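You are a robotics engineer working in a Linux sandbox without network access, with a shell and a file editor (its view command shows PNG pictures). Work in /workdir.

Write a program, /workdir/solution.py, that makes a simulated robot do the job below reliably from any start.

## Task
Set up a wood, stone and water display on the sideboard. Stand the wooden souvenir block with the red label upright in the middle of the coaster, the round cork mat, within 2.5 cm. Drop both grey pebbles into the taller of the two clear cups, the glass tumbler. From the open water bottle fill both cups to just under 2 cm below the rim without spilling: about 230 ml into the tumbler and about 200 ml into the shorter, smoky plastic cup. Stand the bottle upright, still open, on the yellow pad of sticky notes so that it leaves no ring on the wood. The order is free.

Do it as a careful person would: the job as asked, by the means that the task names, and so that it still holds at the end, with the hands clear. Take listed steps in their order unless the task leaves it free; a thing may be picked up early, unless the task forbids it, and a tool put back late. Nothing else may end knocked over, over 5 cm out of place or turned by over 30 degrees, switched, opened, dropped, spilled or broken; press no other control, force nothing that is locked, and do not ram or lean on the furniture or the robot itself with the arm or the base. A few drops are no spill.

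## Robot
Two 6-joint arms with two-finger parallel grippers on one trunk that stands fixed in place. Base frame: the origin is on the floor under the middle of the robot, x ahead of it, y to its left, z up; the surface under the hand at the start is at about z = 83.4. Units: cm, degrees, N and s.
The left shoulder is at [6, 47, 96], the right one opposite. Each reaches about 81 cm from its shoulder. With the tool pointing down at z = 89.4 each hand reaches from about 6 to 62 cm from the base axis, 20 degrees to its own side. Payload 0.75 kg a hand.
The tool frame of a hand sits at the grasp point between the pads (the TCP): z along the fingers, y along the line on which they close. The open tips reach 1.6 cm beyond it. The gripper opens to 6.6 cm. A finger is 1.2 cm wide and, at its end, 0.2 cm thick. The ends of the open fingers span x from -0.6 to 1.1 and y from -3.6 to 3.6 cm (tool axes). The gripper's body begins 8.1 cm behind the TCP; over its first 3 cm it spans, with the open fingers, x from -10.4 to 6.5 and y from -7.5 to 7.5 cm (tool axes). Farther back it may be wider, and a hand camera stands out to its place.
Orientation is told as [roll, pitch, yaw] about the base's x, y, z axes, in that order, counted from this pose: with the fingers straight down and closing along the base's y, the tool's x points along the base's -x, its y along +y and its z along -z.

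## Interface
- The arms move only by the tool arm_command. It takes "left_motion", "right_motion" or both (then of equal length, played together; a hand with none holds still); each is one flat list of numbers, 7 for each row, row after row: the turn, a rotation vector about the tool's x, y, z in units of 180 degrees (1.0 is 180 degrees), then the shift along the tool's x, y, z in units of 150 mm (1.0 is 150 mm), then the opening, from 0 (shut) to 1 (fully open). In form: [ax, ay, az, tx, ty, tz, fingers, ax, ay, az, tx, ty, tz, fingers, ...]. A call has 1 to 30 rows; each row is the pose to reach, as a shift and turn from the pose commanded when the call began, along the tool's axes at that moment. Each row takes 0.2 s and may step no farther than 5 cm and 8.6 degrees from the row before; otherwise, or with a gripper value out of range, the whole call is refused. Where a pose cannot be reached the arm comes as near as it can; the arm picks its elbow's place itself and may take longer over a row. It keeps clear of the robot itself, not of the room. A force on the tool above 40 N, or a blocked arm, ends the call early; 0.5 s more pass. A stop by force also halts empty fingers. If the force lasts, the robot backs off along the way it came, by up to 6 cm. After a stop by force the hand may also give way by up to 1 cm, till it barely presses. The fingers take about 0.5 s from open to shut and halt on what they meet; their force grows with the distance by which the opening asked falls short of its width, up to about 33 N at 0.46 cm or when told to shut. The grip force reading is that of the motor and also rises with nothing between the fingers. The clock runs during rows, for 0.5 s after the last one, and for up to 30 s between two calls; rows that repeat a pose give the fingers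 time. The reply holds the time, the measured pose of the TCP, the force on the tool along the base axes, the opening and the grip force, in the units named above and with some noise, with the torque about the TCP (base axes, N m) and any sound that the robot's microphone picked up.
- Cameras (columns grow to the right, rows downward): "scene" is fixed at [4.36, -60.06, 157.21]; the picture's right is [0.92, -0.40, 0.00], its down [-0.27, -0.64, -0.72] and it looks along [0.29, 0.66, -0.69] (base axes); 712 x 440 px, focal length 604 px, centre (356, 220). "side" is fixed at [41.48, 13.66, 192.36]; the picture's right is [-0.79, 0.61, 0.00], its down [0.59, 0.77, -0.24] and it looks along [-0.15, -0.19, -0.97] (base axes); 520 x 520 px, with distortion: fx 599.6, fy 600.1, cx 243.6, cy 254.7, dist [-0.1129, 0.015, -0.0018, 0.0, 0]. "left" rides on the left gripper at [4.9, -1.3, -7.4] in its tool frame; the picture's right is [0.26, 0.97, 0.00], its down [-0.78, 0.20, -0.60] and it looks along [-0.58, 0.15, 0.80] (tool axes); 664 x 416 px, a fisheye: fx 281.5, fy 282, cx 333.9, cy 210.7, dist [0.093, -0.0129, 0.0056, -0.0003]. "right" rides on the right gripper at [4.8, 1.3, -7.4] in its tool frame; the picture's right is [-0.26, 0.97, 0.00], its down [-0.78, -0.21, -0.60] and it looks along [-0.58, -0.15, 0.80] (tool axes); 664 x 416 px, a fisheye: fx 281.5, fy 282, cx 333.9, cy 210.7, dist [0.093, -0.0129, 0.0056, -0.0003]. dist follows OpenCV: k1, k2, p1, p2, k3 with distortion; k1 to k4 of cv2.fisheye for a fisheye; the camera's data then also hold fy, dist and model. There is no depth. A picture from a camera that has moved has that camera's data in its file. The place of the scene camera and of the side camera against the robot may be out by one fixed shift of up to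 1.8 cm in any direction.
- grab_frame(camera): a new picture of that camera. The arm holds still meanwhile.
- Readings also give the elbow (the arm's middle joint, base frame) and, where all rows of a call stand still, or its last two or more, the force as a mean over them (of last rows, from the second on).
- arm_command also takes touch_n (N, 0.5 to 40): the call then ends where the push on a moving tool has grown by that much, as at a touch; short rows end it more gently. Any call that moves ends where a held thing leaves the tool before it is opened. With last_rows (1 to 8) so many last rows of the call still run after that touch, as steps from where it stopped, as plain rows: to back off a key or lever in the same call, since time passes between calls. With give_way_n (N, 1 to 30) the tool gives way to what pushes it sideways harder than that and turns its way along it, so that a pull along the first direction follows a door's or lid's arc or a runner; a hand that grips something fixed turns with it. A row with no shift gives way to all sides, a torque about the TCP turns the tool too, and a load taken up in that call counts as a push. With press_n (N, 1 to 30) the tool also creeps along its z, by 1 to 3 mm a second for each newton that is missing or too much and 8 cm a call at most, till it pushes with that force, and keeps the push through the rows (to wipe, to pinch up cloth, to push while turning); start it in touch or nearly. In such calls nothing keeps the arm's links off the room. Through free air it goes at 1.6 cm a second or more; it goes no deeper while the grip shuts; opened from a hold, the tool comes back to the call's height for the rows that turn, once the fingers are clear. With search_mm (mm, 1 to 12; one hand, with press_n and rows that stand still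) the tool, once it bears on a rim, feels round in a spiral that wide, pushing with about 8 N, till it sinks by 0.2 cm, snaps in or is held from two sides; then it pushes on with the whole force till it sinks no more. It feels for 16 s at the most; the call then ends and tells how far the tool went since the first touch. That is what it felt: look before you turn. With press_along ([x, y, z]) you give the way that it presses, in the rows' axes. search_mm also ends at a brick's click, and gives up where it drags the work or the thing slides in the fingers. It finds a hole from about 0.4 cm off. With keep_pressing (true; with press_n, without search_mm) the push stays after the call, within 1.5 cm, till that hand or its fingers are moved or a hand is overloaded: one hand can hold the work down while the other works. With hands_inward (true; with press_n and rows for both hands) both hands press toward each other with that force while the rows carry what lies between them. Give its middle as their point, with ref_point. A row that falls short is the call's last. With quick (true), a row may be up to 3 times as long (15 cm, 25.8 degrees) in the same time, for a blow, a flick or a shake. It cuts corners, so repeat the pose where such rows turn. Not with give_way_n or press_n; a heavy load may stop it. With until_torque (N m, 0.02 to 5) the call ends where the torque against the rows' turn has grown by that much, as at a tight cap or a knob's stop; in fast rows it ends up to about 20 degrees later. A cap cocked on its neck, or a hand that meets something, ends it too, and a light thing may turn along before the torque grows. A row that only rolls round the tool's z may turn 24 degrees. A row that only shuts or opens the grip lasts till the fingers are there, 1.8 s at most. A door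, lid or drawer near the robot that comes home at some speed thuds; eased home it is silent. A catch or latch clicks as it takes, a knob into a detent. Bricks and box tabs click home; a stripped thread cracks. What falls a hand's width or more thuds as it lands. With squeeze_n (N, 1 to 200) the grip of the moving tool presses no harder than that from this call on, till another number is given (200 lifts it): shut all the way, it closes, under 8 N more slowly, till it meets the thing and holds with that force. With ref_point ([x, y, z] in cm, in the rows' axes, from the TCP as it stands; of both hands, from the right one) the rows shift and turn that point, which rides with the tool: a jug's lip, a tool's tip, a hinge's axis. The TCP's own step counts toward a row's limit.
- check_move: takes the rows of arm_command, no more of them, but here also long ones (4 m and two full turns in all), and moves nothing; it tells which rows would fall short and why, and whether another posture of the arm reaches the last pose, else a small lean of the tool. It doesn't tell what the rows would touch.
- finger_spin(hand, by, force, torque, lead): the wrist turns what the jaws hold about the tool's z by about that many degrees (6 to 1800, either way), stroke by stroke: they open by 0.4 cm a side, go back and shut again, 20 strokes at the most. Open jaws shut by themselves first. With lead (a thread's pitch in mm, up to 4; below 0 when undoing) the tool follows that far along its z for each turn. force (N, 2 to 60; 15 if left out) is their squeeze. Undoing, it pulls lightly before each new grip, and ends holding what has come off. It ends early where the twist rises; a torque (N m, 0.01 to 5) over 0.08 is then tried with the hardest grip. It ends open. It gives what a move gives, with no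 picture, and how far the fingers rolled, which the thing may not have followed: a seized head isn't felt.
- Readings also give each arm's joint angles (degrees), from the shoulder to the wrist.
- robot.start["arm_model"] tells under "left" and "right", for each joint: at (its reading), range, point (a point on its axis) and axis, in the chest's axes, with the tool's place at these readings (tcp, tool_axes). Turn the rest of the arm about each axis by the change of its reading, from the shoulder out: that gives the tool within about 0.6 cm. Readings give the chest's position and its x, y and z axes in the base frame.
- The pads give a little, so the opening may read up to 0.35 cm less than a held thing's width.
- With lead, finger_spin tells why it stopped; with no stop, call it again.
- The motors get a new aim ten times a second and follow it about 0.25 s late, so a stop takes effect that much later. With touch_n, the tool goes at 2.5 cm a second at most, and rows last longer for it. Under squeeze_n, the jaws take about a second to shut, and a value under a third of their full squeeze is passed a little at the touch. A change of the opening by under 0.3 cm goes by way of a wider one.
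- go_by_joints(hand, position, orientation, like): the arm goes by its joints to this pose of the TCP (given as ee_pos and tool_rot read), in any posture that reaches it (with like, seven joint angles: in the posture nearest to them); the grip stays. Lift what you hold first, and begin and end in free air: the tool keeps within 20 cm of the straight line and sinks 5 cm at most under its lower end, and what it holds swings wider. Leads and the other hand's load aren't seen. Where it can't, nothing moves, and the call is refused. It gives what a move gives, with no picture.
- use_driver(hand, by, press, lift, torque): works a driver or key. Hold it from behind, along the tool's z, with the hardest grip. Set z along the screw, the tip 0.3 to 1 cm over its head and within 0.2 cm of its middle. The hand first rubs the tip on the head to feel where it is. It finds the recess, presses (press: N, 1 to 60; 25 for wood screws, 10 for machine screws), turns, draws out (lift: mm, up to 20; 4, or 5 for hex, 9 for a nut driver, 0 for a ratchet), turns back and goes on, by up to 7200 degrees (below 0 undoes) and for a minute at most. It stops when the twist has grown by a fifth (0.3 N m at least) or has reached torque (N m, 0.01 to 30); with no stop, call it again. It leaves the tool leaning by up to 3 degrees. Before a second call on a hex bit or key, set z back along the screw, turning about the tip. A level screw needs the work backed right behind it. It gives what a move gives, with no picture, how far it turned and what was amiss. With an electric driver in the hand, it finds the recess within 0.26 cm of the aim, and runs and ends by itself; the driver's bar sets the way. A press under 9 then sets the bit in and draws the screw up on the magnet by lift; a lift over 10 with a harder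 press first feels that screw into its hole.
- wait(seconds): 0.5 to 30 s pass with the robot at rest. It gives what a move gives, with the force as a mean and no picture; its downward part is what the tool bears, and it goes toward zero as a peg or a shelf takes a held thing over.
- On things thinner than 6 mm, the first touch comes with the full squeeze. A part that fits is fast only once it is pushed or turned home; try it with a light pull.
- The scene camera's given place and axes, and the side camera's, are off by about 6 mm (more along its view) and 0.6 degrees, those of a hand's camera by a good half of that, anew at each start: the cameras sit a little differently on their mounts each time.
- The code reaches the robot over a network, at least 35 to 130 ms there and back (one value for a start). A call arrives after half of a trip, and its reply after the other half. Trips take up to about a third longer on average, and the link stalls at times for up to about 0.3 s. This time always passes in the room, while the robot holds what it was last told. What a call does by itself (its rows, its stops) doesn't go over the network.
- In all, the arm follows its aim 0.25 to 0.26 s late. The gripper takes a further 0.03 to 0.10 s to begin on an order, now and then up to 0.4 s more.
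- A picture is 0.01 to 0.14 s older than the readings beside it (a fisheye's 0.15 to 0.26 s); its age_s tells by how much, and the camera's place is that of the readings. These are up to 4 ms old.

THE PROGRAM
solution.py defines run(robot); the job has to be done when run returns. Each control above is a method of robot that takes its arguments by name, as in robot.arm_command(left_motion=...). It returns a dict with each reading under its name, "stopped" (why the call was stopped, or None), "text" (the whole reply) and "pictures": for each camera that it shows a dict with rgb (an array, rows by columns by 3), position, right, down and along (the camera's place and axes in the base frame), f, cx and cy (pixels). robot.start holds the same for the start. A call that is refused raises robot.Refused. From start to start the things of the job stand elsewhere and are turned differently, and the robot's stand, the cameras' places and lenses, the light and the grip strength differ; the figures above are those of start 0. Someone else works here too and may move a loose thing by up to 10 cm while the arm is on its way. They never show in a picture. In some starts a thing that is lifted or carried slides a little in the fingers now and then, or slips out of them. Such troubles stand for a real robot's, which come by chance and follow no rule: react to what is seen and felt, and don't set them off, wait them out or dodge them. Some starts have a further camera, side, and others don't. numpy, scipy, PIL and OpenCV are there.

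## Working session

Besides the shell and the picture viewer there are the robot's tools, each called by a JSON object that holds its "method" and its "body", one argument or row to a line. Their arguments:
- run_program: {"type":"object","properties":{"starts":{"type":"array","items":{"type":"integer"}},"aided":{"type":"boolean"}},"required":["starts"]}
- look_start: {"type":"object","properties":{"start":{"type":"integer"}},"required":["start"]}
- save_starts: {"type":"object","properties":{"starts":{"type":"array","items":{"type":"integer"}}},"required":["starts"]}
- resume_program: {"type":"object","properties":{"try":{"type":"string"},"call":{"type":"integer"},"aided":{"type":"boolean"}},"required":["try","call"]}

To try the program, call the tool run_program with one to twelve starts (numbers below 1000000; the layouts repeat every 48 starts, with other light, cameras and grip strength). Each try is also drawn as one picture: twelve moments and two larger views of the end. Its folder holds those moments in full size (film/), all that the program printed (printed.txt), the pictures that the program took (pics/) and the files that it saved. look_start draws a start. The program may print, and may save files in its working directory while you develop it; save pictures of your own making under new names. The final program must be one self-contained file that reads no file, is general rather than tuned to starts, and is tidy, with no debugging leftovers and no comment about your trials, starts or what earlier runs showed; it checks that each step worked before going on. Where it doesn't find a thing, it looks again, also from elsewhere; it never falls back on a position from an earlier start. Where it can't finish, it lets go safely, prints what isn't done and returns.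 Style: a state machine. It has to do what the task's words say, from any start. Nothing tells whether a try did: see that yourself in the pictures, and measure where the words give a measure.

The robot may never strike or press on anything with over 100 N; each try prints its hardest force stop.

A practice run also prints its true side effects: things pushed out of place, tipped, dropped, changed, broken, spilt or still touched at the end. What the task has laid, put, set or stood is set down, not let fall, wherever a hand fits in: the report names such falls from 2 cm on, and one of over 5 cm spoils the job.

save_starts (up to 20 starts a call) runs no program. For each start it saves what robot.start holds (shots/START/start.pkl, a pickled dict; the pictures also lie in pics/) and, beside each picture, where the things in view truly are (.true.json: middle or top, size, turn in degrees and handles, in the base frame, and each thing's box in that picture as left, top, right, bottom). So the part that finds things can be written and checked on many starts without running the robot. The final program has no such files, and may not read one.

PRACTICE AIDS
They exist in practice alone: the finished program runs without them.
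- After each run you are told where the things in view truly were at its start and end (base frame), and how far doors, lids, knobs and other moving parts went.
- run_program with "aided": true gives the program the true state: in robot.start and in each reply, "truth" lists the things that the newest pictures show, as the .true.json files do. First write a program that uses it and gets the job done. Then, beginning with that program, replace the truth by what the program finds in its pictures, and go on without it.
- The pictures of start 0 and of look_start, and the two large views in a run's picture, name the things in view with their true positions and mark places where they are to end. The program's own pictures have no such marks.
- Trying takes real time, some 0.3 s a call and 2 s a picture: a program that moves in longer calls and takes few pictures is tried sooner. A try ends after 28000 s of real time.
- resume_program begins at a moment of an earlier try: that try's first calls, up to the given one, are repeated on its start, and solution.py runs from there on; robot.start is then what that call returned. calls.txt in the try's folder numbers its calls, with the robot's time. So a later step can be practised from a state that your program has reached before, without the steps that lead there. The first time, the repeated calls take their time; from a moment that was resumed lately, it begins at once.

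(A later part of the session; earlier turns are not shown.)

```bash
cd /workdir && cat src/00_head.py src/10_view.py src/20_arm.py
```

```text
"""Set up the wood, stone and water display on the sideboard.

All lengths are in cm and all places in the robot's base frame.
"""
import copy
import itertools

import cv2
import numpy as np
from scipy.optimize import least_squares
from scipy.sparse.csgraph import dijkstra
from scipy.spatial.transform import Rotation

TABLE, TABLE_DEPTH = 83.4, 33.0
AHEAD, UP = np.array([1.0, 0.0, 0.0]), np.array([0.0, 0.0, 1.0])
TOOL_DOWN = np.diag([-1.0, 1.0, -1.0])
FULL_OPENING = 6.6
CHANCE = np.random.default_rng(0)


# ---------------------------------------------------------------- geometry

def unit(v):
    v = np.asarray(v, float)
    return v / (np.linalg.norm(v, axis=-1, keepdims=True) + 1e-12)


def turn(rotvec):
    """Rotation matrices of rotation vectors (radians)."""
    return Rotation.from_rotvec(np.array(rotvec, float)).as_matrix()


def turn_of(matrix):
    """Rotation vectors (radians) of rotation matrices."""
    return Rotation.from_matrix(matrix).as_rotvec()


def heading_vector(degrees):
    return np.array([np.cos(np.radians(degrees)), np.sin(np.radians(degrees)), 0.0])


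def heading_of(v):
    return float(np.degrees(np.arctan2(v[1], v[0])))


def tilt_of(axes):
    return float(np.degrees(np.arccos(min(axes[2, 2], 1.0))))


def tool_axes(heading, dip, roll=0.0):
    """Axes of a tool that points to a heading, dips below the level and is rolled about itself."""
    angles = np.stack(np.broadcast_arrays(heading, 90.0 + np.asarray(dip), roll), -1)
    return Rotation.from_euler("ZYZ", angles, degrees=True).as_matrix()


def on_table(xy, height=0.0):
    return np.insert(np.asarray(xy, float)[..., :2], 2, TABLE + height, axis=-1)


def flat_distance(a, b):
    return float(np.hypot(a[0] - b[0], a[1] - b[1]))


def polyline(corners, spacing, closed=False):
    """Points and tangents along the straight pieces between corners."""
    corners = np.asarray(corners, float)
    if closed:
        corners = np.vstack([corners, corners[:1]])
    points, tangents = [], []
    for a, b in zip(corners[:-1], corners[1:]):
        count = max(2, int(round(np.linalg.norm(b - a) / spacing)))
        points.append(a + (b - a) * ((np.arange(count) + 0.5) / count)[:, None])
        tangents.append(np.tile(unit(b - a), (count, 1)))
    return np.vstack(points), np.vstack(tangents)


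def circle(radius, height, count):
    """Points and tangents of a level circle round the z axis."""
    a = (np.arange(count) + 0.5) * 2 * np.pi / count
    return (np.c_[radius * np.cos(a), radius * np.sin(a), np.full(count, float(height))],
            np.c_[-np.sin(a), np.cos(a), np.zeros(count)])


def joined(*parts):
    return tuple(np.concatenate(column, axis=-2) for column in zip(*parts))


# ---------------------------------------------------------------- pictures

def sample(image, uv):
    """Bilinear samples of an image at pixels of any array shape; zero outside."""
    flat = np.asarray(uv, np.float32).reshape(-1, 2)
    count = len(flat)
    flat = np.concatenate([flat, np.zeros((-count % 1024, 2), np.float32)]).reshape(-1, 1024, 2)
    out = cv2.remap(image, flat, None, cv2.INTER_LINEAR)
    return out.reshape((-1,) + image.shape[2:])[:count].reshape(np.shape(uv)[:-1] + image.shape[2:])


class Camera:
    """A hand's fisheye camera at a place, with its axes as the columns of a matrix."""

    def __init__(self, picture):
        self.place = np.array(picture["position"], float)
        self.axes = turn(turn_of(np.array([picture[k] for k in ("right", "down", "along")], float).T))
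        self.focal = np.array([picture["f"], picture.get("fy", picture["f"])], float)
        self.centre = np.array([picture["cx"], picture["cy"]], float)
        self.dist = [float(k) for k in picture["dist"][:4]]
        self.size = picture["rgb"].shape[:2]

    def posed(self, place, axes):
        other = copy.copy(self)
        other.place, other.axes = place, axes
        return other

    def _stretch(self, angle):
        k, a2 = self.dist, angle * angle
        return 1 + a2 * (k[0] + a2 * (k[1] + a2 * (k[2] + a2 * k[3])))

    def pixels(self, points):
        local = (np.asarray(points) - self.place) @ self.axes
        radius = np.hypot(local[..., 0], local[..., 1]) + 1e-9
        angle = np.minimum(np.arctan2(radius, local[..., 2]), 1.6)
        return local[..., :2] * (angle * self._stretch(angle) / radius)[..., None] * self.focal + self.centre

    def rays(self, uv):
        m = (np.asarray(uv, float) - self.centre) / self.focal
        radius = np.hypot(m[..., 0], m[..., 1]) + 1e-9
        angle = radius
        for _ in range(8):
            angle = radius / self._stretch(angle)
        return np.concatenate([m * (np.sin(angle) / radius)[..., None], np.cos(angle)[..., None]], -1) @ self.axes.T

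    def ground(self, uv, height=0.0):
        """Where pixels meet the level plane at a height over the sideboard."""
        ray = self.rays(uv)
        return self.place + ray * ((TABLE + height - self.place[2]) / np.minimum(ray[..., 2], -1e-3))[..., None]

    def carried(self, place, axes):
        """This camera, given in a tool's frame, with the tool at a pose."""
        return self.posed(place + axes @ self.place, axes @ self.axes)

    def outline(self, points, tangents):
        """Pixels and picture normals of points on curves."""
        uv = self.pixels(points)
        along = unit(self.pixels(points + 0.05 * tangents) - uv)
        return uv, np.stack([-along[..., 1], along[..., 0]], -1)


def log_colours(rgb):
    """The picture's logarithm, whose differences hardly depend on the light."""
    return np.log(rgb.astype(np.float32) + 14.0)


def edge_tensor(log):
    """Products of the colour gradients, with the grey ones counting most."""
    log = cv2.GaussianBlur(log, (0, 0), 0.7)
    grey = log.mean(2, keepdims=True)
    log = grey + 0.6 * (log - grey)
    gx, gy = cv2.Scharr(log, -1, 1, 0, scale=1 / 32), cv2.Scharr(log, -1, 0, 1, scale=1 / 32)
    return np.dstack([(gx * gx).mean(2), (gx * gy).mean(2), (gy * gy).mean(2)])


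def edge_strength(tensor, uv, normals):
    """How fast the picture changes along the normals."""
    t = sample(tensor, uv)
    nx, ny = normals[..., 0], normals[..., 1]
    return np.sqrt(np.maximum(t[..., 0] * nx * nx + 2 * t[..., 1] * nx * ny + t[..., 2] * ny * ny, 0))


def edge_field(tensor, spread, floor):
    """The edges' directions as doubled-angle vectors of length up to one."""
    t = cv2.GaussianBlur(tensor, (0, 0), spread)
    energy = t[..., 0] + t[..., 2] + floor ** 2
    return np.dstack([(t[..., 0] - t[..., 2]) / energy, 2 * t[..., 1] / energy])


def edge_agreement(field, uv, normals):
    """From -1 to 1: how well the picture's edges run along an outline. Texture gives about 0."""
    f = sample(field, uv)
    nx, ny = normals[..., 0], normals[..., 1]
    return f[..., 0] * (nx * nx - ny * ny) + f[..., 1] * 2 * nx * ny


def grid(*axes):
    return np.stack(np.meshgrid(*axes, indexing="ij"), -1).reshape(-1, len(axes))


def span(reach, step):
    count = int(round(reach / step))
    return np.arange(-count, count + 1) * step


# A finger's corners in tool axes; y counts from its pad.
FINGER_EDGES = (
    [(2.14, 2.04, -3.64), (0.82, 0.15, 1.92)],
    [(0.82, 0.0, 1.92), (0.17, -0.1, 1.39), (-2.44, 0.61, -5.05)],
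    [(-1.6, 0.66, -5.33), (0.41, 0.06, -0.21), (1.15, 0.5, -4.2), (1.9, 0.64, -4.95)],
    [(1.8, 0.64, -5.42), (-1.6, 0.66, -5.33)],
)
FINGER_SOLIDS = (
    [(0.82, 0.0, 1.92), (0.82, 0.2, 1.92), (0.17, -0.1, 1.39), (2.14, 2.04, -3.64), (1.83, 0.62, -3.49),
     (-2.44, 0.61, -5.05), (-2.4, 0.61, -5.6), (-2.4, 2.4, -5.6)],
    [(x, y, z) for y in (0.62, 2.5) for x, z in
     ((1.9, -3.55), (2.5, -4.1), (2.72, -4.8), (2.55, -5.4), (2.0, -5.75), (-1.7, -5.75))],
    [(x, y, z) for y in (0.62, 2.5) for x in (-1.7, 2.0) for z in (-5.7, -8.0)],
)


def at_opening(points, side, opening):
    return (np.asarray(points, float) + [-0.05, opening / 2, -0.22]) * [1, side, 1]


def finger_mask(mount, opening, margin):
    """Where a hand's camera sees past its own fingers and inside the lens's circle."""
    mask = np.zeros(mount.size, np.uint8)
    cv2.circle(mask, tuple(int(c) for c in mount.centre), 338, 1, -1)
    for side in (-1, 1):
        for solid in FINGER_SOLIDS:
            corners = at_opening(solid, side, opening)
            share = np.linspace(0, 1, 7)[:, None, None, None]
            chords = (corners[:, None] * share + corners[None] * (1 - share)).reshape(-1, 3)
            cv2.fillConvexPoly(mask, cv2.convexHull(np.round(mount.pixels(chords)).astype(np.int32)), 0)
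    mask[:2] = mask[-2:] = mask[:, :2] = mask[:, -2:] = 0
    return cv2.erode(mask, cv2.getStructuringElement(cv2.MORPH_ELLIPSE, (2 * margin + 1,) * 2))


def calibrate_mount(mount, rgb):
    """The camera's true place on the hand, from where it shows the open fingers."""
    tensor = edge_tensor(log_colours(rgb))
    points, tangents = joined(*[polyline(at_opening(edge, side, FULL_OPENING), 0.25)
                                for edge in FINGER_EDGES for side in (-1, 1)])
    field = edge_field(tensor, 2.5, 0.02)
    shifts = grid(*[span(0.72, 0.08)] * 3)
    _, normals = mount.outline(points, tangents)
    best = shifts[np.argmax(edge_agreement(field, mount.pixels(points - shifts[:, None]), normals).mean(1))]
    for step in (0.03, 0.01):
        shifts = best + grid(*[span(4 * step, step)] * 3)
        strength = edge_strength(tensor, mount.pixels(points - shifts[:, None]), normals)
        best = shifts[np.argmax(np.sqrt(strength).mean(1))]
    return mount.posed(mount.place + best, mount.axes)


# ---------------------------------------------------------------- the arms' kinematics

JOINT_RANGES = np.radians([[-175, 175], [-104, 70], [2, 178], [-175, 175], [-105, 126], [-175, 175]])
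UPPER_ARM, ELBOW_OFFSET, FOREARM, WRIST_TO_TCP = 30.0, 5.95, 30.0, 19.97
SHOULDERS = {"left": np.array([6.0, 47.0, 96.0]), "right": np.array([6.0, -47.0, 96.0])}
JOINT_SIGNS = {"left": np.array([-1, 1, 1, -1, 1, -1]), "right": np.ones(6)}


def about(axis, angles):
    """Rotation matrices about the base's y (1) or z (2) axis, for angles of any array shape."""
    a, b = (axis + 1) % 3, (axis + 2) % 3
    matrix = np.zeros(np.shape(angles) + (3, 3))
    matrix[..., axis, axis] = 1
    matrix[..., a, a] = matrix[..., b, b] = np.cos(angles)
    matrix[..., b, a] = np.sin(angles)
    matrix[..., a, b] = -np.sin(angles)
    return matrix


def forward(side, joints):
    """The TCP, the tool's axes and the elbow for joint angles."""
    q = np.moveaxis(joints * JOINT_SIGNS[side], -1, 0)
    upper = about(2, q[0]) @ about(1, q[1])
    elbow = SHOULDERS[side] + upper @ [ELBOW_OFFSET, 0, UPPER_ARM]
    fore = upper @ about(1, q[2])
    axes = fore @ about(2, q[3]) @ about(1, q[4]) @ about(2, q[5])
    return elbow + FOREARM * fore[..., 2] + WRIST_TO_TCP * axes[..., 2], axes, elbow


def spare_of(joints):
    """The degrees that a posture spares to the joints' ends, and to where the wrist stands right over the shoulder."""
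    shoulder, elbow = joints[..., 1], joints[..., 2]
    outward = ELBOW_OFFSET * np.cos(shoulder) + UPPER_ARM * np.sin(shoulder) + FOREARM * np.sin(shoulder + elbow)
    ends = np.minimum(joints - JOINT_RANGES[:, 0], JOINT_RANGES[:, 1] - joints).min(-1)
    return np.minimum(np.degrees(ends), 3.0 * (outward - 5.0))


def inverse(side, place, axes, bend):
    """Joint angles for tool poses with the wrist bent one way (1) or the other (-1), and the degrees they spare."""
    wrist = place - WRIST_TO_TCP * axes[..., 2] - SHOULDERS[side]
    upper, lean = np.hypot(ELBOW_OFFSET, UPPER_ARM), np.arctan2(ELBOW_OFFSET, UPPER_ARM)
    cosine = ((wrist ** 2).sum(-1) - upper ** 2 - FOREARM ** 2) / (2 * upper * FOREARM)
    knee = np.arccos(np.clip(cosine, -1, 1))
    q1 = np.arctan2(wrist[..., 1], wrist[..., 0])
    q2 = (np.arctan2(np.hypot(wrist[..., 0], wrist[..., 1]), wrist[..., 2]) - lean
          - np.arctan2(FOREARM * np.sin(knee), upper + FOREARM * np.cos(knee)))
    hand = np.swapaxes(about(2, q1) @ about(1, q2 + knee + lean), -1, -2) @ axes
    joints = np.stack([q1, q2, knee + lean, np.arctan2(bend * hand[..., 1, 2], bend * hand[..., 0, 2]),
                       bend * np.arccos(np.clip(hand[..., 2, 2], -1, 1)),
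                       np.arctan2(bend * hand[..., 2, 1], -bend * hand[..., 2, 0])], -1) * JOINT_SIGNS[side]
    spare_reach = 4.0 * (upper + FOREARM - 0.5 - np.linalg.norm(wrist, axis=-1))
    return joints, np.minimum(np.minimum(spare_of(joints), spare_reach), np.degrees(np.abs(joints[..., 4]) - 0.15))
```

```bash
cd /workdir && cat src/30_calib.py src/40_shapes.py
```

```text
# ---------------------------------------------------------------- views and the arms' calibration

class View:
    """A picture of a hand's camera, with the joint angles at which it was taken."""

    def __init__(self, side, joints, mount, rgb, mask):
        self.side, self.joints, self.mount, self.rgb, self.mask = side, joints, mount, rgb, mask
        self.tensor = edge_tensor(log_colours(rgb)) * mask[..., None]
        self.colours = cv2.GaussianBlur(log_colours(rgb), (0, 0), 1.2)
        grey = cv2.GaussianBlur(log_colours(rgb.mean(2)), (0, 0), 0.6)
        self.grey = np.clip((grey - np.log(14.0)) * 86, 0, 255).astype(np.uint8)
        self.fields = {}
        self.locate(np.zeros(6))

    def locate(self, offsets):
        self.tcp, self.tool, _ = forward(self.side, self.joints + offsets)
        self.camera = self.mount.carried(self.tcp, self.tool)

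    def field(self, spread):
        if spread not in self.fields:
            self.fields[spread] = edge_field(self.tensor, spread, 0.012) * self.mask[..., None]
        return self.fields[spread]

    def shows(self, uv):
        return sample(self.mask, uv) > 0

    def within(self, origin, axes):
        """This view as if a frame at this pose lay on the sideboard at x = y = 0."""
        other = copy.copy(self)
        other.camera = self.camera.posed(TABLE * UP + (self.camera.place - origin) @ axes, axes.T @ self.camera.axes)
        return other

    def hiding(self, name, origin, axes):
        """This view without the part that a thing at a pose covers."""
        other = copy.copy(self)
        other.mask = self.mask.copy()
        for x, y, half_x, half_y, radius, bottom, top in SOLIDS[name]:
            corners = np.array(level_corners(half_x, half_y, 0))[:, None] + dots(radius + 0.3, 0) + [x, y, 0]
            skin = corners.reshape(-1, 1, 3) + np.linspace(max(bottom, 0), top, 6)[:, None] * UP
            skin = origin + skin.reshape(-1, 3) @ axes.T
            skin = skin[(skin - self.camera.place) @ self.camera.axes[:, 2] > 0]
            if len(skin):
                cv2.fillConvexPoly(other.mask, cv2.convexHull(self.camera.pixels(skin).astype(np.int32)), 0)
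        return other

    def features(self):
        """Rays in the camera's axes and descriptors of the picture's distinct spots."""
        sift = cv2.SIFT_create(1500, 3, 0.015, 10)
        spots, looks = sift.detectAndCompute(self.grey, cv2.erode(self.mask, None, iterations=2))
        if len(spots) < 2:
            return np.zeros((2, 3)), np.zeros((2, 128))
        rays = self.camera.rays([spot.pt for spot in spots]) @ self.camera.axes
        return rays, np.sqrt(looks / looks.sum(1, keepdims=True))


def ray_gaps(place_a, rays_a, place_b, rays_b):
    """The angle by which two cameras' rays miss each other."""
    base = unit(place_b - place_a)
    levers = np.sqrt((np.cross(rays_a, base) ** 2 + np.cross(rays_b, base) ** 2).sum(-1))
    return (np.cross(rays_a, rays_b) * base).sum(-1) / (levers + 1e-9)


def matched_rays(views):
    """Spots that two views share: the views' numbers and the rays in their cameras' axes."""
    features, found = [view.features() for view in views], []
    for i, j in itertools.combinations(range(len(views)), 2):
        a, b = views[i].camera, views[j].camera
        if not 4 < np.linalg.norm(a.place - b.place) < 36:
            continue
        unlike = np.sqrt(np.maximum(2 - 2 * features[i][1] @ features[j][1].T, 0))
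        partner, nearest = unlike.argmin(1), np.partition(unlike, 1, axis=1)
        good = (nearest[:, 0] < 0.8 * nearest[:, 1]) & (unlike.argmin(0)[partner] == np.arange(len(partner)))
        rays_a, rays_b = features[i][0][good], features[j][0][partner[good]]
        world_a, world_b = rays_a @ a.axes.T, rays_b @ b.axes.T
        good = (np.abs(ray_gaps(a.place, world_a, b.place, world_b)) < 0.1) & ((rays_a * rays_b).sum(1) < 0.998)
        found.append((np.full(good.sum(), i), np.full(good.sum(), j), rays_a[good], rays_b[good]))
    return [np.concatenate(column) for column in zip(*found)]


def calibrate_arms(views):
    """Each arm's true joint angles less its readings, from the spots that its views share. Places the views too."""
    first, second, rays_a, rays_b = matched_rays(views)
    offset_doubt = np.radians([1.0, 1.0, 1.0, 2.0, 2.0, 2.5])
    nudge_doubt = np.r_[np.radians([0.4] * 3), [0.2] * 3]
    sides = np.array([view.side for view in views])
    joints = np.array([view.joints for view in views])
    mount_places = np.array([view.mount.place for view in views])
    mount_axes = np.array([view.mount.axes for view in views])

    def cameras(x):
        tcp, tool = np.zeros((len(views), 3)), np.zeros((len(views), 3, 3))
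        for side, offsets in zip(SHOULDERS, x[:12].reshape(2, 6) * offset_doubt):
            tcp[sides == side], tool[sides == side], _ = forward(side, joints[sides == side] + offsets)
        nudges = x[12:].reshape(-1, 6) * nudge_doubt
        tool = turn(nudges[:, :3]) @ tool
        return tcp + nudges[:, 3:] + np.einsum("nij,nj->ni", tool, mount_places), tool @ mount_axes

    def misfit(x, noise):
        places, axes = cameras(x)
        gaps = ray_gaps(places[first], np.einsum("nij,nj->ni", axes[first], rays_a),
                        places[second], np.einsum("nij,nj->ni", axes[second], rays_b)) / noise
        return np.r_[0.7 * gaps / np.sqrt(1 + gaps ** 2 / 4), x]

    x = np.zeros(12 + 6 * len(views))
    for noise in (0.02, 0.008, 0.003, 0.002):
        x = least_squares(misfit, x, args=(noise,), max_nfev=12).x
    offsets = dict(zip(SHOULDERS, x[:12].reshape(2, 6) * offset_doubt))
    for view, place, axes in zip(views, *cameras(x)):
        view.locate(offsets[view.side])
        view.camera = view.camera.posed(place, axes)
    return offsets
# ---------------------------------------------------------------- what the things look like

BRIGHTER = np.array([1.2, 1.2, 0.6])
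REDDER = np.array([4.0, -4.0, 0.0])
YELLOWER = np.array([1.5, 1.5, -3.0])


def ring(radius, height, count, opaque=False):
    """A level circle as points, tangents and the ways from which they can be seen."""
    points, tangents = circle(radius, height, count)
    return points, tangents, np.cross(tangents, UP) * opaque


def face(corners, normal, spacing):
    points, tangents = polyline(corners, spacing, closed=True)
    return points, tangents, np.tile(np.array(normal, float), (len(points), 1))


def level_corners(half_x, half_y, height):
    return [(half_x * i, half_y * j, height) for i, j in ((-1, -1), (1, -1), (1, 1), (-1, 1))]


def front_corners(x, right, left, low, high):
    return [(x, right, low), (x, left, low), (x, left, high), (x, right, high)]


def box(y, half_x, half_y, low, high, spacing):
    """The top and the sides of a box."""
    bottom, top = (np.array(level_corners(half_x, half_y, height)) + [0, y, 0] for height in (low, high))
    return [face(top, UP, spacing)] + [face([bottom[k - 1], bottom[k], top[k], top[k - 1]],
                                            np.cross(top[k] - top[k - 1], UP), spacing) for k in range(4)]


def border(corners, spacing=1.5):
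    return polyline(corners, spacing, closed=True)[0]


def dots(radius, height, count=12):
    return circle(radius, height, count)[0]


class Shape:
    """A thing's edges and contrasts in its own frame. A pose is x, y and the turn about the vertical.

    curves: edges fixed on the thing. profiles: heights and radii of round parts, whose outline depends on the view.
    contrasts: pairs of points, the way in which the first differ in colour from the second, and whence that shows.
    period: the turn after which it looks the same, or 0 for a round thing.
    warmth: points, and the least and the most by which red exceeds blue there.
    """

    def __init__(self, curves, profiles=(), contrasts=(), period=0.0, warmth=None):
        self.curves, self.period, self.warmth = joined(*curves), period, warmth
        self.wobble = span(0.135, 0.045) if period else [0.0]
        self.contrasts = [(*contrast, UP)[:4] for contrast in contrasts]
        pieces = [polyline([(r, 0, h) for h, r in profile], 0.9) for profile in profiles]
        self.slopes = joined(*pieces) if pieces else None
        self.middle = UP * np.concatenate([part[0][:, 2] for part in curves + pieces]).mean()

    def contours(self, poses, eye):
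        """Points, tangents and visibility of the edges, for each pose, as seen from a place."""
        origins = on_table(poses)[:, None]
        spin = np.swapaxes(about(2, poses[:, 2]), 1, 2)
        points, tangents, normals = (part @ spin for part in self.curves)
        points = points + origins
        seen = ((eye - points) * normals).sum(-1) >= 0
        if self.slopes is None:
            return points, tangents, seen
        (radius, _, height), (flare, _, rise) = self.slopes[0].T, self.slopes[1].T
        to_eye = eye - origins
        distance = np.hypot(to_eye[..., 0], to_eye[..., 1]) + 1e-6
        toward = to_eye * [1, 1, 0] / distance[..., None]
        cosine = (radius + flare / rise * (to_eye[..., 2] - height)) / distance
        sine = np.sqrt(np.maximum(1 - cosine ** 2, 0))
        points, tangents, seen = [points], [tangents], [seen]
        for hand in (-1, 1):
            outward = toward * cosine[..., None] + hand * np.cross(UP, toward) * sine[..., None]
            points.append(origins + outward * radius[:, None] + UP * height[:, None])
            tangents.append(outward * flare[:, None] + UP * rise[:, None])
            seen.append(sine > 0.3)
        return np.concatenate(points, 1), np.concatenate(tangents, 1), np.concatenate(seen, 1)

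    def edge_sums(self, view, poses, spread):
        """How well a view's edges run along the thing's, summed over the share that it shows, and that share."""
        points, tangents, seen = self.contours(poses, view.camera.place)
        uv, normals = view.camera.outline(points, tangents)
        shares = (seen & view.shows(uv)) / np.maximum(seen.sum(1, keepdims=True), 1)
        agreement = edge_agreement(view.field(spread), uv, normals) - self.discoloured(view, poses)
        return np.array([(agreement * shares).sum(1), shares.sum(1)])

    def discoloured(self, view, poses):
        """What counts against each pose for a colour that is too warm or too cold."""
        if not self.warmth:
            return 0.0
        points, least, most = self.warmth
        uv = view.camera.pixels(on_table(poses)[:, None] + points @ np.swapaxes(about(2, poses[:, 2]), 1, 2))
        warmth = sample(view.colours, uv) @ [1, 0, -1]
        amiss = np.clip(np.abs(warmth - np.clip(warmth, least, most)) / 0.25, 0, 1) * view.shows(uv)
        return 0.4 * amiss.mean(1, keepdims=True)

    def contrast_sums(self, view, poses):
        """The same for the contrasts."""
        origins, spin = on_table(poses), np.swapaxes(about(2, poses[:, 2]), 1, 2)
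        facing = [(unit(view.camera.place - origins) * (whence @ spin)).sum(1) > 0.12 for *_, whence in self.contrasts]
        sums = np.zeros((2, len(poses)))
        for (inner, outer, way, _), faces in zip(self.contrasts, facing):
            a, b = (view.camera.pixels(points @ spin + origins[:, None]) for points in (inner, outer))
            shares = (view.shows(a) & view.shows(b)) * (faces / np.maximum(sum(facing), 1) / len(inner))[:, None]
            sums += (np.tanh((sample(view.colours, a) - sample(view.colours, b)) @ way) * shares).sum(1), shares.sum(1)
        return sums

    def likeness(self, views, poses, slack, by_contrast=0.5):
        """About 0 where the views show nothing of the kind, up to 1 where they show the thing within slack of a pose."""
        edges, contrasts = np.zeros((2, 2, len(poses)))
        by_contrast = by_contrast if self.contrasts else 0.0
        middles = on_table(poses) + self.middle
        for view in views:
            camera = view.camera
            ranges = np.linalg.norm(middles - camera.place, axis=1)
            framed = (np.abs(camera.pixels(middles) - camera.centre) < camera.centre + 60).all(1)
            near = np.flatnonzero(framed & (ranges < SIGHT_RANGE))
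            for part in np.array_split(near, len(near) // 1000 + 1) if len(near) else ():
                if by_contrast < 1:
                    spread = np.round(2 * slack * camera.focal[0] / np.median(ranges[near])) / 2
                    edges[:, part] += self.edge_sums(view, poses[part], np.clip(spread, 1.2, 6))
                if by_contrast > 0:
                    contrasts[:, part] += self.contrast_sums(view, poses[part])
        means = [total / (shown + 0.2 * np.sqrt(len(views))) for total, shown in (edges, contrasts)]
        return (1 - by_contrast) * means[0] + by_contrast * means[1]


class Stone(Shape):
    """A grey ellipsoid."""

    def __init__(self, half_axes):
        super().__init__([ring(1.0, half_axes[2], 20)], warmth=(half_axes[2] * UP[None], -2.0, 0.22))
        self.half_axes, self.wobble = np.array(half_axes), np.arange(6) * np.pi / 6

    def contours(self, poses, eye):
        middles, stretch = on_table(poses) + self.middle, about(2, poses[:, 2]) * self.half_axes
        sight = unit(np.linalg.solve(stretch, (eye - middles)[..., None])[..., 0])
        across = unit(np.cross(sight, [0.6, 0.8, 0.0]))
        plane = np.stack([across, np.cross(sight, across), 0 * sight], 1) @ np.swapaxes(stretch, 1, 2)
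        points, tangents, _ = self.curves
        return middles[:, None] + points @ plane, tangents @ plane, np.ones((len(poses), len(points)), bool)


SIGHT_RANGE = 58.0
TUMBLER_RIM, CUP_RIM = (9.2, 3.88), (7.5, 3.7)
BOTTLE_PROFILE = [(0.6, 3.15), (13.2, 3.15), (14.3, 2.95), (18.9, 1.28)]
BOTTLE_HEIGHT, MOUTH_RADIUS = 21.3, 1.15
COASTER_HEIGHT, PAD_HEIGHT, PEBBLE_HEIGHT = 0.6, 1.0, 1.3
HEADSTOCK_Y = -3.9
LABEL = border(front_corners(-2.5, -3.6, 3.6, 1.4, 2.6))
OVER_LABEL = border(level_corners(0.6, 3.6, 4)) - 1.3 * AHEAD
BLOCK_TOP = border(level_corners(1.8, 4.3, 4), 2.2)

SHAPES = {
    "coaster": Shape([ring(4.97, 0.5, 40)], contrasts=[(dots(4.2, 0.6), dots(5.9, 0.3), BRIGHTER),
                                                       (dots(2.5, 0.6), dots(6.5, 0.3), BRIGHTER)]),
    "pad": Shape([face(level_corners(3.8, 3.8, 0.75), UP, 0.8)], period=np.pi / 2,
                 contrasts=[(dots(3.0, 1.0), dots(6.2, 0.5), YELLOWER + BRIGHTER / 3),
                            (dots(2.2, 1.0), dots(6.6, 0.5), YELLOWER + BRIGHTER / 3)]),
    "block": Shape([*box(0, 2.5, 5, 0, 4, 0.9), face(front_corners(-2.5, -4.6, 4.6, 0.4, 3.6), -AHEAD, 1.2),
                    *box(HEADSTOCK_Y, 0.5, 1.2, 8.4, 12.5, 1.0), *box(HEADSTOCK_Y, 0.45, 0.8, 4.0, 8.4, 1.5)[1::2]],
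                   period=2 * np.pi, warmth=(BLOCK_TOP, 0.25, 2.0),
                   contrasts=[(LABEL, OVER_LABEL, REDDER, -AHEAD),
                              (LABEL * [-1, 1, 1], OVER_LABEL * [-1, 1, 1], -REDDER, AHEAD),
                              (BLOCK_TOP, BLOCK_TOP * [3.0, 1.7, 0.5], BRIGHTER)]),
    "tumbler": Shape([ring(TUMBLER_RIM[1], TUMBLER_RIM[0], 44), ring(3.4, 0.1, 24, opaque=True)],
                     [[(1.0, 3.55), (8.6, 3.9)]]),
    "cup": Shape([ring(CUP_RIM[1], CUP_RIM[0], 36), ring(3.2, 0.1, 24, opaque=True)], [[(0.6, 3.25), (7.2, 3.72)]]),
    "bottle": Shape([ring(radius, height, count, opaque=True) for radius, height, count in (
        (2.9, 0.2, 20), (3.15, 6.22, 20), (3.15, 6.6, 16), (3.15, 11.35, 28), (1.55, 19.85, 16), (1.55, 20.2, 16))],
        [BOTTLE_PROFILE]),
    "pebble": Stone((1.27, 1.03, PEBBLE_HEIGHT / 2)),
    "lid": Shape([ring(1.55, 1.0, 20)], contrasts=[(dots(0.9, 1.3), dots(2.8, 0.6), YELLOWER)]),
    "wall": Shape([face([(0, -16, 0), (0, 16, 0)], UP, 1.0)],
                  contrasts=[(border([(3, -16, 0), (3, 16, 0)]), border([(-1.2, -16, 0), (-1.2, 16, 0)]), BRIGHTER)]),
    "lamp": Shape([face(front_corners(0, -0.7, 0.7, 2, 30), (0, 0, 0), 1.5)],
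                  contrasts=[(border([(0, y, 2), (0, y, 30)]), border([(0, 0, 2), (0, 0, 30)]), BRIGHTER) for y in (-2.2, 2.2)]),
    "trophy": Shape([ring(2.95, 3.0, 16)], [[(0.3, 3.0), (2.6, 3.0)], [(4.0, 1.8), (7.0, 0.55), (9.5, 0.85), (11.0, 0.4), (15.0, 0.4)]],
                    contrasts=[(dots(1.0, 17.3, 8), dots(3.2, 17.3, 8), YELLOWER), (dots(1.0, 4.6, 8), dots(3.0, 4.6, 8), YELLOWER)]),
    "chest": Shape([face(front_corners(-6.75, -11, 11, 0.2, 12), (0, 0, 0), 1.2)],
                   contrasts=[(border(front_corners(-6.75, -9.5, 9.5, 2, 10.5), 3), border(front_corners(-6.75, -9.5, 9.5, 2, 10.5), 3) * [1, 1.35, 1.9] - [0, 0, 5.6], REDDER)]),
}


def peaks(spots, scores, apart, count):
    """The numbers of the best spots that lie apart from each other."""
    chosen, scores = [], scores.copy()
    for _ in range(count):
        chosen.append(np.argmax(scores))
        scores[np.linalg.norm(spots - spots[chosen[-1]], axis=1) < apart] = -np.inf
    return chosen


def search(shape, views, places, count=6, yaw=None):
    """The likeliest poses of a thing near the places, and near a yaw if one is given, with their likeness."""
    turns = np.arange(0, shape.period - 0.01, np.pi / 12) if yaw is None else yaw + span(np.pi / 4, np.pi / 12)
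    if shape.period:
        coarse = places[::3]
        poses = np.c_[np.repeat(coarse, len(turns[::2]), 0), np.tile(turns[::2], len(coarse))]
        seeds = poses[peaks(poses[:, :2], shape.likeness(views, poses, 0, by_contrast=1), 3.0, count)]
    else:
        poses = np.c_[places, np.zeros(len(places))]
        seeds = poses[peaks(places, shape.likeness(views, poses, 0.33), 2.5, count)]
    found = []
    for pose in seeds:
        for reach, step in ((3.0, 1.0), (1.0, 0.5)) if shape.period else ():
            poses = [pose[0], pose[1], 0] + grid(span(reach, step), span(reach, step), turns)
            pose = poses[np.argmax(shape.likeness(views, poses, 0.7 * step))]
        poses = pose + grid(span(0.6, 0.15), span(0.6, 0.15), shape.wobble)
        scores = shape.likeness(views, poses, 0.16)
        found.append((float(scores.max()), poses[np.argmax(scores)]))
    return sorted(found, key=lambda entry: -entry[0])


def fit(shape, view, origin, axes, pivot, doubt, reach):
    """Lay a thing's edges on those of one picture. Gives its origin and axes as that hand sees them.

    doubt: how far it may be turned about the pivot (radians) and shifted, and moved and turned on its own base.
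    reach: how far from the guess its edges may lie, in cm.
    """
    scale = np.repeat(doubt, (3, 3, 2, 1))

    def posed(x):
        swing, shift, (dx, dy, spin) = turn(x[:3] * scale[:3]), x[3:6] * scale[3:6], x[6:] * scale[6:]
        return pivot + swing @ (origin + axes @ [dx, dy, 0] - pivot) + shift, swing @ axes @ about(2, spin)

    x = np.zeros(9)
    distance = np.linalg.norm(origin + axes @ shape.middle - view.camera.place)
    for pixels in np.geomspace(max(reach * view.camera.focal[0] / distance, 3.0), 2.0, 5):
        camera = view.within(*posed(x)).camera
        points, tangents, seen = (part[0] for part in shape.contours(np.zeros((1, 3)), camera.place))
        uv, normals = camera.outline(points, tangents)
        seen = seen & view.shows(uv)
        points, uv, normals, steps = points[seen] - TABLE * UP, uv[seen], normals[seen], span(pixels, 0.25)
        if len(points) < 6:
            break
        strength = edge_strength(view.tensor, uv[:, None] + normals[:, None] * steps[:, None], normals[:, None])
        best = (np.sqrt(strength) * np.exp(-0.5 * (steps / pixels) ** 2)).argmax(1)
        found = uv + normals * steps[best, None]
        weight = np.minimum(strength.max(1) / 0.03, 1) * (best > 0) * (best < len(steps) - 1)

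        def misfit(x):
            place, spin = posed(x)
            errors = ((view.camera.pixels(place + points @ spin.T) - found) * normals).sum(1) / max(pixels / 3, 1.0)
            return np.r_[0.6 * weight * errors / np.sqrt(1 + errors ** 2 / 3), x]

        x = least_squares(misfit, x, max_nfev=10).x
    return posed(x)


def best_fit(shape, view, frames, poses, pivot, doubt):
    """Likeness, origin and axes of a thing's best fit to a close view, tried at poses in each of some frames."""
    scores = np.concatenate([shape.likeness([view.within(*frame)], poses, 0.25, 0.2) for frame in frames])
    origins = np.concatenate([origin + poses[:, :2] @ axes[:, :2].T for origin, axes in frames])
    spins = np.concatenate([axes @ about(2, poses[:, 2]) for _, axes in frames])
    spots, astray = np.c_[origins, 8 * spins[:, 0]], np.linalg.norm(origins - np.median(origins, 0), axis=1)
    chosen = set(peaks(spots, scores, 0.8, 4) + peaks(spots, scores - 0.12 * astray, 0.45, 5))
    fits = [fit(shape, view, origins[k], spins[k], pivot, doubt, 0.35) for k in chosen]
    scores = [shape.likeness([view.within(*frame)], np.zeros((1, 3)), 0.08, 0.2)[0] for frame in fits]
    return max(scores), *fits[int(np.argmax(scores))]
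```

```bash
cd /workdir && cat src/50_plan.py src/55_scene.py
```

```text
# ---------------------------------------------------------------- obstacles and routes

class Trouble(Exception):
    """A step did not work as it should."""


def prism(x=0.0, y=0.0, half_x=0.0, half_y=0.0, radius=0.0, top=0.0, bottom=-99.0):
    """An upright solid over a rectangle that is widened by a radius."""
    return [x, y, half_x, half_y, radius, bottom, top]


SOLIDS = {
    "coaster": [prism(radius=5.0, top=COASTER_HEIGHT)],
    "pad": [prism(half_x=3.8, half_y=3.8, top=PAD_HEIGHT)],
    "lid": [prism(radius=1.6, top=1.3)],
    "pebble": [prism(radius=1.3, top=PEBBLE_HEIGHT)],
    "block": [prism(half_x=2.5, half_y=5.0, top=4.0), prism(y=0.9, half_y=2.0, radius=0.5, bottom=4.0, top=8.6),
              prism(y=HEADSTOCK_Y, half_y=2.3, radius=0.6, bottom=4.0, top=12.5)],
    "tumbler": [prism(radius=4.0, top=TUMBLER_RIM[0])],
    "cup": [prism(radius=3.8, top=CUP_RIM[0])],
    "bottle": [prism(radius=3.2, top=15.0), prism(radius=2.6, bottom=10.0, top=17.5),
               prism(radius=1.8, bottom=10.0, top=BOTTLE_HEIGHT)],
    "trophy": [prism(radius=3.0, top=3.5), prism(radius=2.0, top=19.4)],
    # The chest, its knobs, the lens and the body of the camera on it, and the room of the ship beside it.
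    "chest": [prism(half_x=6.9, half_y=11.2, top=12.6), prism(x=-7.4, half_y=3.0, radius=1.1, top=10.0),
              prism(x=-4.0, y=-5.4, half_x=3.9, half_y=3.6, top=20.0),
              prism(x=0.5, y=-4.4, half_x=3.5, half_y=6.5, top=22.7),
              prism(y=26.0, half_x=7.0, half_y=12.0, top=41.0), prism(y=48.0, half_x=12.6, half_y=24.0, top=41.0)],
    # The wall behind the sideboard's back edge, and the picture that hangs on it.
    "wall": [prism(x=51.0, half_x=50.0, half_y=200.0, top=200.0),
             prism(x=47.0, half_x=50.0, half_y=200.0, bottom=32.0, top=200.0)],
    "lamp": [prism(x=4.0, half_x=7.0, radius=1.5, top=200.0)],
}

# Balls (x, y, z, radius in tool axes) that fill a held thing, in its own frame.
BOTTLE_BALLS = np.array([(0, 0, 3.2, 3.2), (0, 0, 6.5, 3.3), (0, 0, 10, 3.3), (0, 0, 13.2, 3.2), (0, 0, 16.2, 2.3),
                         (0, 0, 18.3, 1.6), (0, 0, 20.1, 1.6)] + [(*p[:2], 1.0, 1.0) for p in dots(2.3, 0, 8)])
BLOCK_BALLS = np.array([(x, y, z, 1.1) for x in (-1.6, 1.6) for y in (-4.1, 0, 4.1) for z in (1.1, 3.0)]
                       + [(0, HEADSTOCK_Y + y, 10.5, 2.0) for y in (-1.3, 1.3)] + [(0, 0.9, 6.3, 2.4)])
NO_BALLS = np.zeros((0, 4))
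LOAD_BALLS = {"bottle": BOTTLE_BALLS, "block": BLOCK_BALLS}


def placed_balls(name, origin, axes):
    balls = LOAD_BALLS.get(name, NO_BALLS)
    return np.c_[origin + balls[:, :3] @ axes.T, balls[:, 3]]


def gripper_balls(side, opening):
    """Balls in tool axes that fill a hand: the two fingertips first."""
    fingers = [(x, way * (opening / 2 + y), z, r) for x, y, z, r in
               ((0.45, 0.2, 1.0, 0.7), (0.3, 0.6, -0.8, 1.1), (0, 1.2, -3.0, 1.7), (0, 1.5, -5.6, 2.4)) for way in (-1, 1)]
    rail = [(x, y, -9.1, 1.7) for x in (-1.3, 1.3) for y in (-6.0, -3.0, 0, 3.0, 6.0)]
    lens = 1.3 if side == "right" else -1.3
    rest = [(-8.7, 0, -11.5, 3.0), (-4.5, 0, -11.5, 2.5), (4.7, lens, -8.8, 2.2),
            (0, 0, -13.0, 3.6), (0, 0, -16.5, 3.6), (0, 0, -WRIST_TO_TCP, 4.0)]
    return np.array(fingers + rail + rest)


class Body:
    """An arm with its hand and load as balls. Fingertips and load may come down to the sideboard."""

    def __init__(self, side, opening, load=NO_BALLS):
        hand = gripper_balls(side, opening)
        self.side, self.balls = side, np.vstack([hand, load])
        self.shares = np.linspace(0.15, 1, 7)[:, None]
        self.radii = np.r_[self.balls[:, 3], np.linspace(3.8, 5.5, 7), [5.0] * 3]
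        self.leeway = np.zeros(len(self.radii))
        self.leeway[:4], self.leeway[len(hand):len(self.balls)] = 3.0, 1.0

    def centres(self, joints):
        tcp, axes, elbow = forward(self.side, joints)
        hand = tcp[..., None, :] + self.balls[:, :3] @ np.swapaxes(axes, -1, -2)
        wrist, elbow = (tcp - WRIST_TO_TCP * axes[..., 2])[..., None, :], elbow[..., None, :]
        upper = elbow + (SHOULDERS[self.side] - elbow) * np.array([[0.25], [0.5], [0.75]])
        return np.concatenate([hand, wrist + (elbow - wrist) * self.shares, upper], -2)

    def room(self, joints):
        """The balls that the arm fills at one posture or at several."""
        centres = self.centres(joints)
        return np.c_[centres.reshape(-1, 3), np.resize(self.radii, centres.shape[:-1]).ravel()]


class Obstacles:
    """The known things as solids, and balls that stand for the other arm. A vague thing may be anywhere near."""

    def __init__(self, places, balls=NO_BALLS, vague=None):
        self.solids, self.balls = [], balls
        self.front = places["wall"][0] - TABLE_DEPTH if "wall" in places else 0.0
        for name, (x, y, yaw) in places.items():
            cos, sin = np.cos(yaw), np.sin(yaw)
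            for dx, dy, half_x, half_y, radius, bottom, top in SOLIDS[kind_of(name)]:
                self.solids.append((x + cos * dx - sin * dy, y + sin * dx + cos * dy, cos, sin, half_x, half_y,
                                    radius + 10.0 * (name == vague), bottom, top))

    def distance(self, points):
        x, y, z = np.moveaxis(np.asarray(points - TABLE * UP, np.float32), -1, 0).copy()
        nearest = np.full(x.shape, 99.0, np.float32)
        for cx, cy, cos, sin, half_x, half_y, radius, bottom, top in np.array(self.solids, np.float32):
            u = np.abs((x - cx) * cos + (y - cy) * sin) - half_x
            v = np.abs((y - cy) * cos - (x - cx) * sin) - half_y
            flat = np.hypot(np.maximum(u, 0), np.maximum(v, 0)) + np.minimum(np.maximum(u, v), 0) - radius
            upright = np.maximum(z - top, bottom - z)
            nearest = np.minimum(nearest, np.hypot(np.maximum(flat, 0), np.maximum(upright, 0))
                                 + np.minimum(np.maximum(flat, upright), 0))
        for bx, by, bz, radius in np.array(self.balls - [0, 0, TABLE, 0], np.float32):
            nearest = np.minimum(nearest, np.sqrt((x - bx) ** 2 + (y - by) ** 2 + (z - bz) ** 2) - radius)
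        return nearest

    def gap(self, body, joints):
        """How far an arm stays from everything."""
        centres = body.centres(joints)
        return (np.minimum(self.distance(centres), centres[..., 2] - TABLE + body.leeway) - body.radii).min(-1)

    def exposure(self, points):
        """How bad it would be to lose a thing at these points: worse high up and past the sideboard's front edge."""
        return 0.05 * np.maximum(points[..., 2] - TABLE - 12, 0) + 0.3 * np.clip(self.front + 4 - points[..., 0], 0, 8)


def kind_of(name):
    return name.split()[0]


def strain(gap, spare, wanted=3.0):
    """What a pose costs by being near to things or to the arm's limits; over 100 where it will not do."""
    return (np.maximum(wanted - gap, 0) ** 2 + 30 * np.maximum(0.8 - gap, 0) + 100 * (gap < 0.1)
            + np.maximum(14 - spare, 0) ** 2 / 25 + 1000 * (spare < 2))


def jumps(joints):
    """Whether a joint would have to swing round between poses that follow each other."""
    return (np.abs(np.diff(joints, axis=-2)) > 1.3).any((-1, -2))


def rate(body, obstacles, places, axes, bend):
    """Joint angles and cost of candidates, each a row of tool poses."""
    joints, spare = inverse(body.side, places, np.broadcast_to(axes, places.shape + (3,)), bend)
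    costs = np.full(len(joints), 2000.0)
    fine = (spare.min(1) >= 2) & ~jumps(joints)
    if fine.any():
        each = strain(obstacles.gap(body, joints[fine]), spare[fine])
        costs[fine] = 0.7 * each.max(1) + 0.3 * each.mean(1)
    return joints, costs


class Route:
    """Finds a short and clear way between two states, which solve turns into joint angles and spare degrees."""

    def __init__(self, body, obstacles, ends, solve, jitter, laden):
        self.body, self.obstacles, self.ends, self.solve = body, obstacles, np.array(ends), solve
        self.jitter, self.laden, self.wanted_gap = jitter, laden, 3.5 if laden else 5.0
        joints, spare = solve(self.ends)
        self.least_gap, self.least_spare = min(*obstacles.gap(body, joints), 0.8) - 0.25, min(*spare, 1.0) - 1

    def judge(self, corners, steps):
        """Cost, joint angles and gaps of ways through rows of corners. A way that will not do costs infinitely."""
        share = (np.arange(steps) / steps)[:, None]
        legs = corners[:, :-1, None] + np.diff(corners, axis=1)[:, :, None] * share
        joints, spare = self.solve(np.concatenate([legs.reshape(len(legs), -1, legs.shape[-1]), corners[:, -1:]], 1))
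        tcp, gap = forward(self.body.side, joints)[0], self.obstacles.gap(self.body, joints)
        length = np.linalg.norm(np.diff(tcp, axis=1), axis=2) + 8 * np.linalg.norm(np.diff(joints, axis=1), axis=2)
        toll = 0.3 * np.minimum(strain(gap, spare, self.wanted_gap), 200) + self.laden * self.obstacles.exposure(tcp)
        fine = (gap.min(1) >= self.least_gap) & (spare.min(1) >= self.least_spare) & ~jumps(joints)
        return np.where(fine, (length * (1 + (toll[:, 1:] + toll[:, :-1]) / 2)).sum(1), np.inf), joints, gap

    def rough(self, scale):
        """The corners of the cheapest way through a net of random states, if there is one."""
        start, goal = self.ends
        draws = start + (goal - start) * (CHANCE.uniform(size=(600, 1)) + CHANCE.normal(0, 0.12, (600, len(start))))
        draws += CHANCE.normal(size=draws.shape) * self.jitter * scale
        joints, spare = self.solve(draws)
        nodes = np.vstack([self.ends, draws[(spare > 4) & (self.obstacles.gap(self.body, joints) > 1.5)][:44]])
        pairs = np.array(list(itertools.combinations(range(len(nodes)), 2)))
        costs = np.zeros((len(nodes), len(nodes)))
        costs[tuple(pairs.T)] = self.judge(nodes[pairs], 12)[0] + 3
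        previous, way = dijkstra(costs, directed=False, indices=1, return_predecessors=True)[1], [0]
        while way[-1] > 1 or len(way) == 1:
            way.append(previous[way[-1]])
        return nodes[way] if way[-1] == 1 else None

    def polished(self, corners):
        while len(corners) < 4:
            corners = np.insert(corners, 1, corners[:2].mean(0), axis=0)
        for scale in (0.6, 0.4, 0.25, 0.15):
            draws = CHANCE.normal(size=(90, *corners.shape)) + CHANCE.normal(size=(90, 1, corners.shape[1]))
            draws[0] = draws[:, 0] = draws[:, -1] = 0
            ways = corners + 0.7 * scale * draws * self.jitter
            corners = ways[np.argmin(self.judge(ways, 12)[0])]
        return corners

    def path(self):
        cost, joints, gap = self.judge(self.ends[None], 90)
        if cost[0] < np.inf and gap.min() >= self.wanted_gap and not self.laden:
            return joints[0]
        for scale in (1.0, 1.8, 1.4, 2.6, 2.0):
            corners = self.rough(scale)
            if corners is not None:
                cost, joints, _ = self.judge(self.polished(corners)[None], 30)
                if cost[0] < np.inf:
                    return joints[0]
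        raise Trouble(f"no clear way for the {self.body.side} arm")
# ---------------------------------------------------------------- where the things are

FOOTPRINTS = {"coaster": 5.0, "block": 2.5, "trophy": 3.0, "chest": 4.0, "bottle": 3.2, "tumbler": 3.4, "cup": 3.2,
              "pad": 3.8, "lid": 1.6, "pebble": 1.1}
LEAST_LIKENESS = {"coaster": 0.5, "block": 0.42, "trophy": 0.3, "chest": 0.47, "bottle": 0.3, "tumbler": 0.28,
                  "cup": 0.28, "pad": 0.5, "lid": 0.4, "pebble": 0.35, "wall": 0.2, "lamp": 0.3}
LEAST_CLOSE_LIKENESS = {"coaster": 0.4, "block": 0.37, "bottle": 0.4, "tumbler": 0.4, "cup": 0.31, "pad": 0.4,
                        "pebble": 0.42}
SUPPORTS = {"block": ("coaster", COASTER_HEIGHT), "bottle": ("pad", PAD_HEIGHT)}
NEEDED = ("coaster", "block", "bottle", "tumbler", "cup", "pad", "pebble 1", "pebble 2")
SURVEY_ORDER = ("coaster", "block", "trophy", "chest", "bottle", "tumbler", "cup", "pad", "lid", "pebble 1", "pebble 2")
STANDING_DOUBT = (0.012, 0.3, 0.6, 0.08)


class Scene:
    """The things' poses on the sideboard, as far as the pictures have told."""

    def __init__(self):
        self.places = {}

    def without(self, *names):
        return {name: pose for name, pose in self.places.items() if name not in names}

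    def base_of(self, name, pose):
        """How high over the sideboard a thing stands at a pose."""
        support, height = SUPPORTS.get(name, (None, 0.0))
        return height if support in self.places and flat_distance(pose, self.places[support]) < 3.5 else 0.0

    def frame(self, name, pose=None):
        pose = self.places[name] if pose is None else pose
        return on_table(pose, self.base_of(name, pose)), about(2, pose[2])

    def candidates(self, name, views, places, least, yaw=None):
        """Likeness and pose of what looks enough like a thing near these places and overlaps no other thing."""
        kind = kind_of(name)
        stacked = [each for thing, (support, _) in SUPPORTS.items() if name in (thing, support) for each in (thing, support)]
        others = Obstacles(self.without(name, *stacked))

        def has_room(xy):
            return (others.distance(on_table(xy, 0.2)) > FOOTPRINTS[kind] - 0.9) & (xy[:, 0] > others.front - 1.5)

        found = search(SHAPES[kind], views, places[has_room(places)], 6, yaw)
        return [(score, pose) for score, pose in found if score > least and has_room(pose[None, :2])[0]]

    def survey(self, views):
        """Find everything afresh, the plainest things first."""
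        self.places = {}
        self.find_along("wall", views, grid(np.arange(40, 90, 0.25), [-25.0]))
        area = grid(np.arange(20, self.places.get("wall", [76])[0], 0.6), np.arange(-62, 50, 0.6))
        for name in SURVEY_ORDER:
            found = self.candidates(name, views, area, LEAST_LIKENESS[kind_of(name)])
            if found:
                self.places[name] = found[0][1]
            if found and name == "bottle":
                views = [view.hiding(name, *self.frame(name)) for view in views]
        if "wall" in self.places:
            rightmost = min(pose[1] for pose in self.places.values())
            self.find_along("lamp", views, grid(self.places["wall"][0] - np.arange(9, 4, -0.5), np.arange(rightmost - 3, -85, -0.3)))

    def find_along(self, name, views, places):
        """Put a fixture at the first of these places that looks nearly as much like it as any."""
        poses = np.c_[places, np.zeros(len(places))]
        scores = SHAPES[name].likeness(views, poses, 0.3)
        if scores.max() > LEAST_LIKENESS[name]:
            self.places[name] = poses[np.argmax(scores > 0.78 * scores.max())]

    def around(self, name, reach):
        steps = grid(span(reach, 0.6), span(reach, 0.6))
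        return self.places[name][:2] + steps[np.hypot(*steps.T) <= reach]

    def put(self, name, origin, axes):
        self.places[name] = np.r_[origin[:2], np.radians(heading_of(axes[:, 0]))]

    def refind(self, name, views, reach, unturned=False):
        """Look for a thing within reach of where it was. Gives its likeliest pose, and whether two views show it there."""
        before, least, found = self.places[name], LEAST_LIKENESS[kind_of(name)], []
        yaw = before[2] if unturned and name == "block" else None
        for base in {0.0, self.base_of(name, before)}:
            raised = [view.within(on_table([0, 0], base), np.eye(3)) for view in views]
            found += self.candidates(name, raised, self.around(name, reach), 0.75 * least, yaw)
        found.sort(key=lambda entry: -entry[0])
        for _, pose in found[:3]:
            if sum(self.spot(name, view, pose) is not None for view in views) >= 2:
                return pose, True
        return next((pose for score, pose in found if score > least), before), False

    def spot(self, name, view, pose=None):
        """A thing's origin and axes as a hand sees them, if the view shows it about where it should be."""
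        shape, (origin, axes) = SHAPES[kind_of(name)], self.frame(name, pose)
        steps = span(7.2 if shape.period else 2.4, 0.3)
        frames = [(origin + lift * UP, axes) for lift in (span(0.9, 0.3) if name == "bottle" else [0.0])]
        score, *frame = best_fit(shape, view, frames, grid(steps, steps, shape.wobble[::2]), view.tcp, STANDING_DOUBT)
        return frame if score > LEAST_CLOSE_LIKENESS[kind_of(name)] else None

    def pebbles_inside(self, view):
        """How many pebbles a view from above shows on the tumbler's bottom."""
        origin, axes = self.spot("tumbler", view) or self.frame("tumbler")
        views = [view.within(origin + INSIDES["tumbler"][0][0] * UP, axes)]
        poses = grid(span(2.7, 0.15), span(2.7, 0.15), SHAPES["pebble"].wobble)
        poses = poses[np.hypot(poses[:, 0], poses[:, 1]) < 2.7]
        scores = SHAPES["pebble"].likeness(views, poses, 0.1)
        return int((scores[peaks(poses[:, :2], scores, 1.6, 2)] > 0.4).sum())
```

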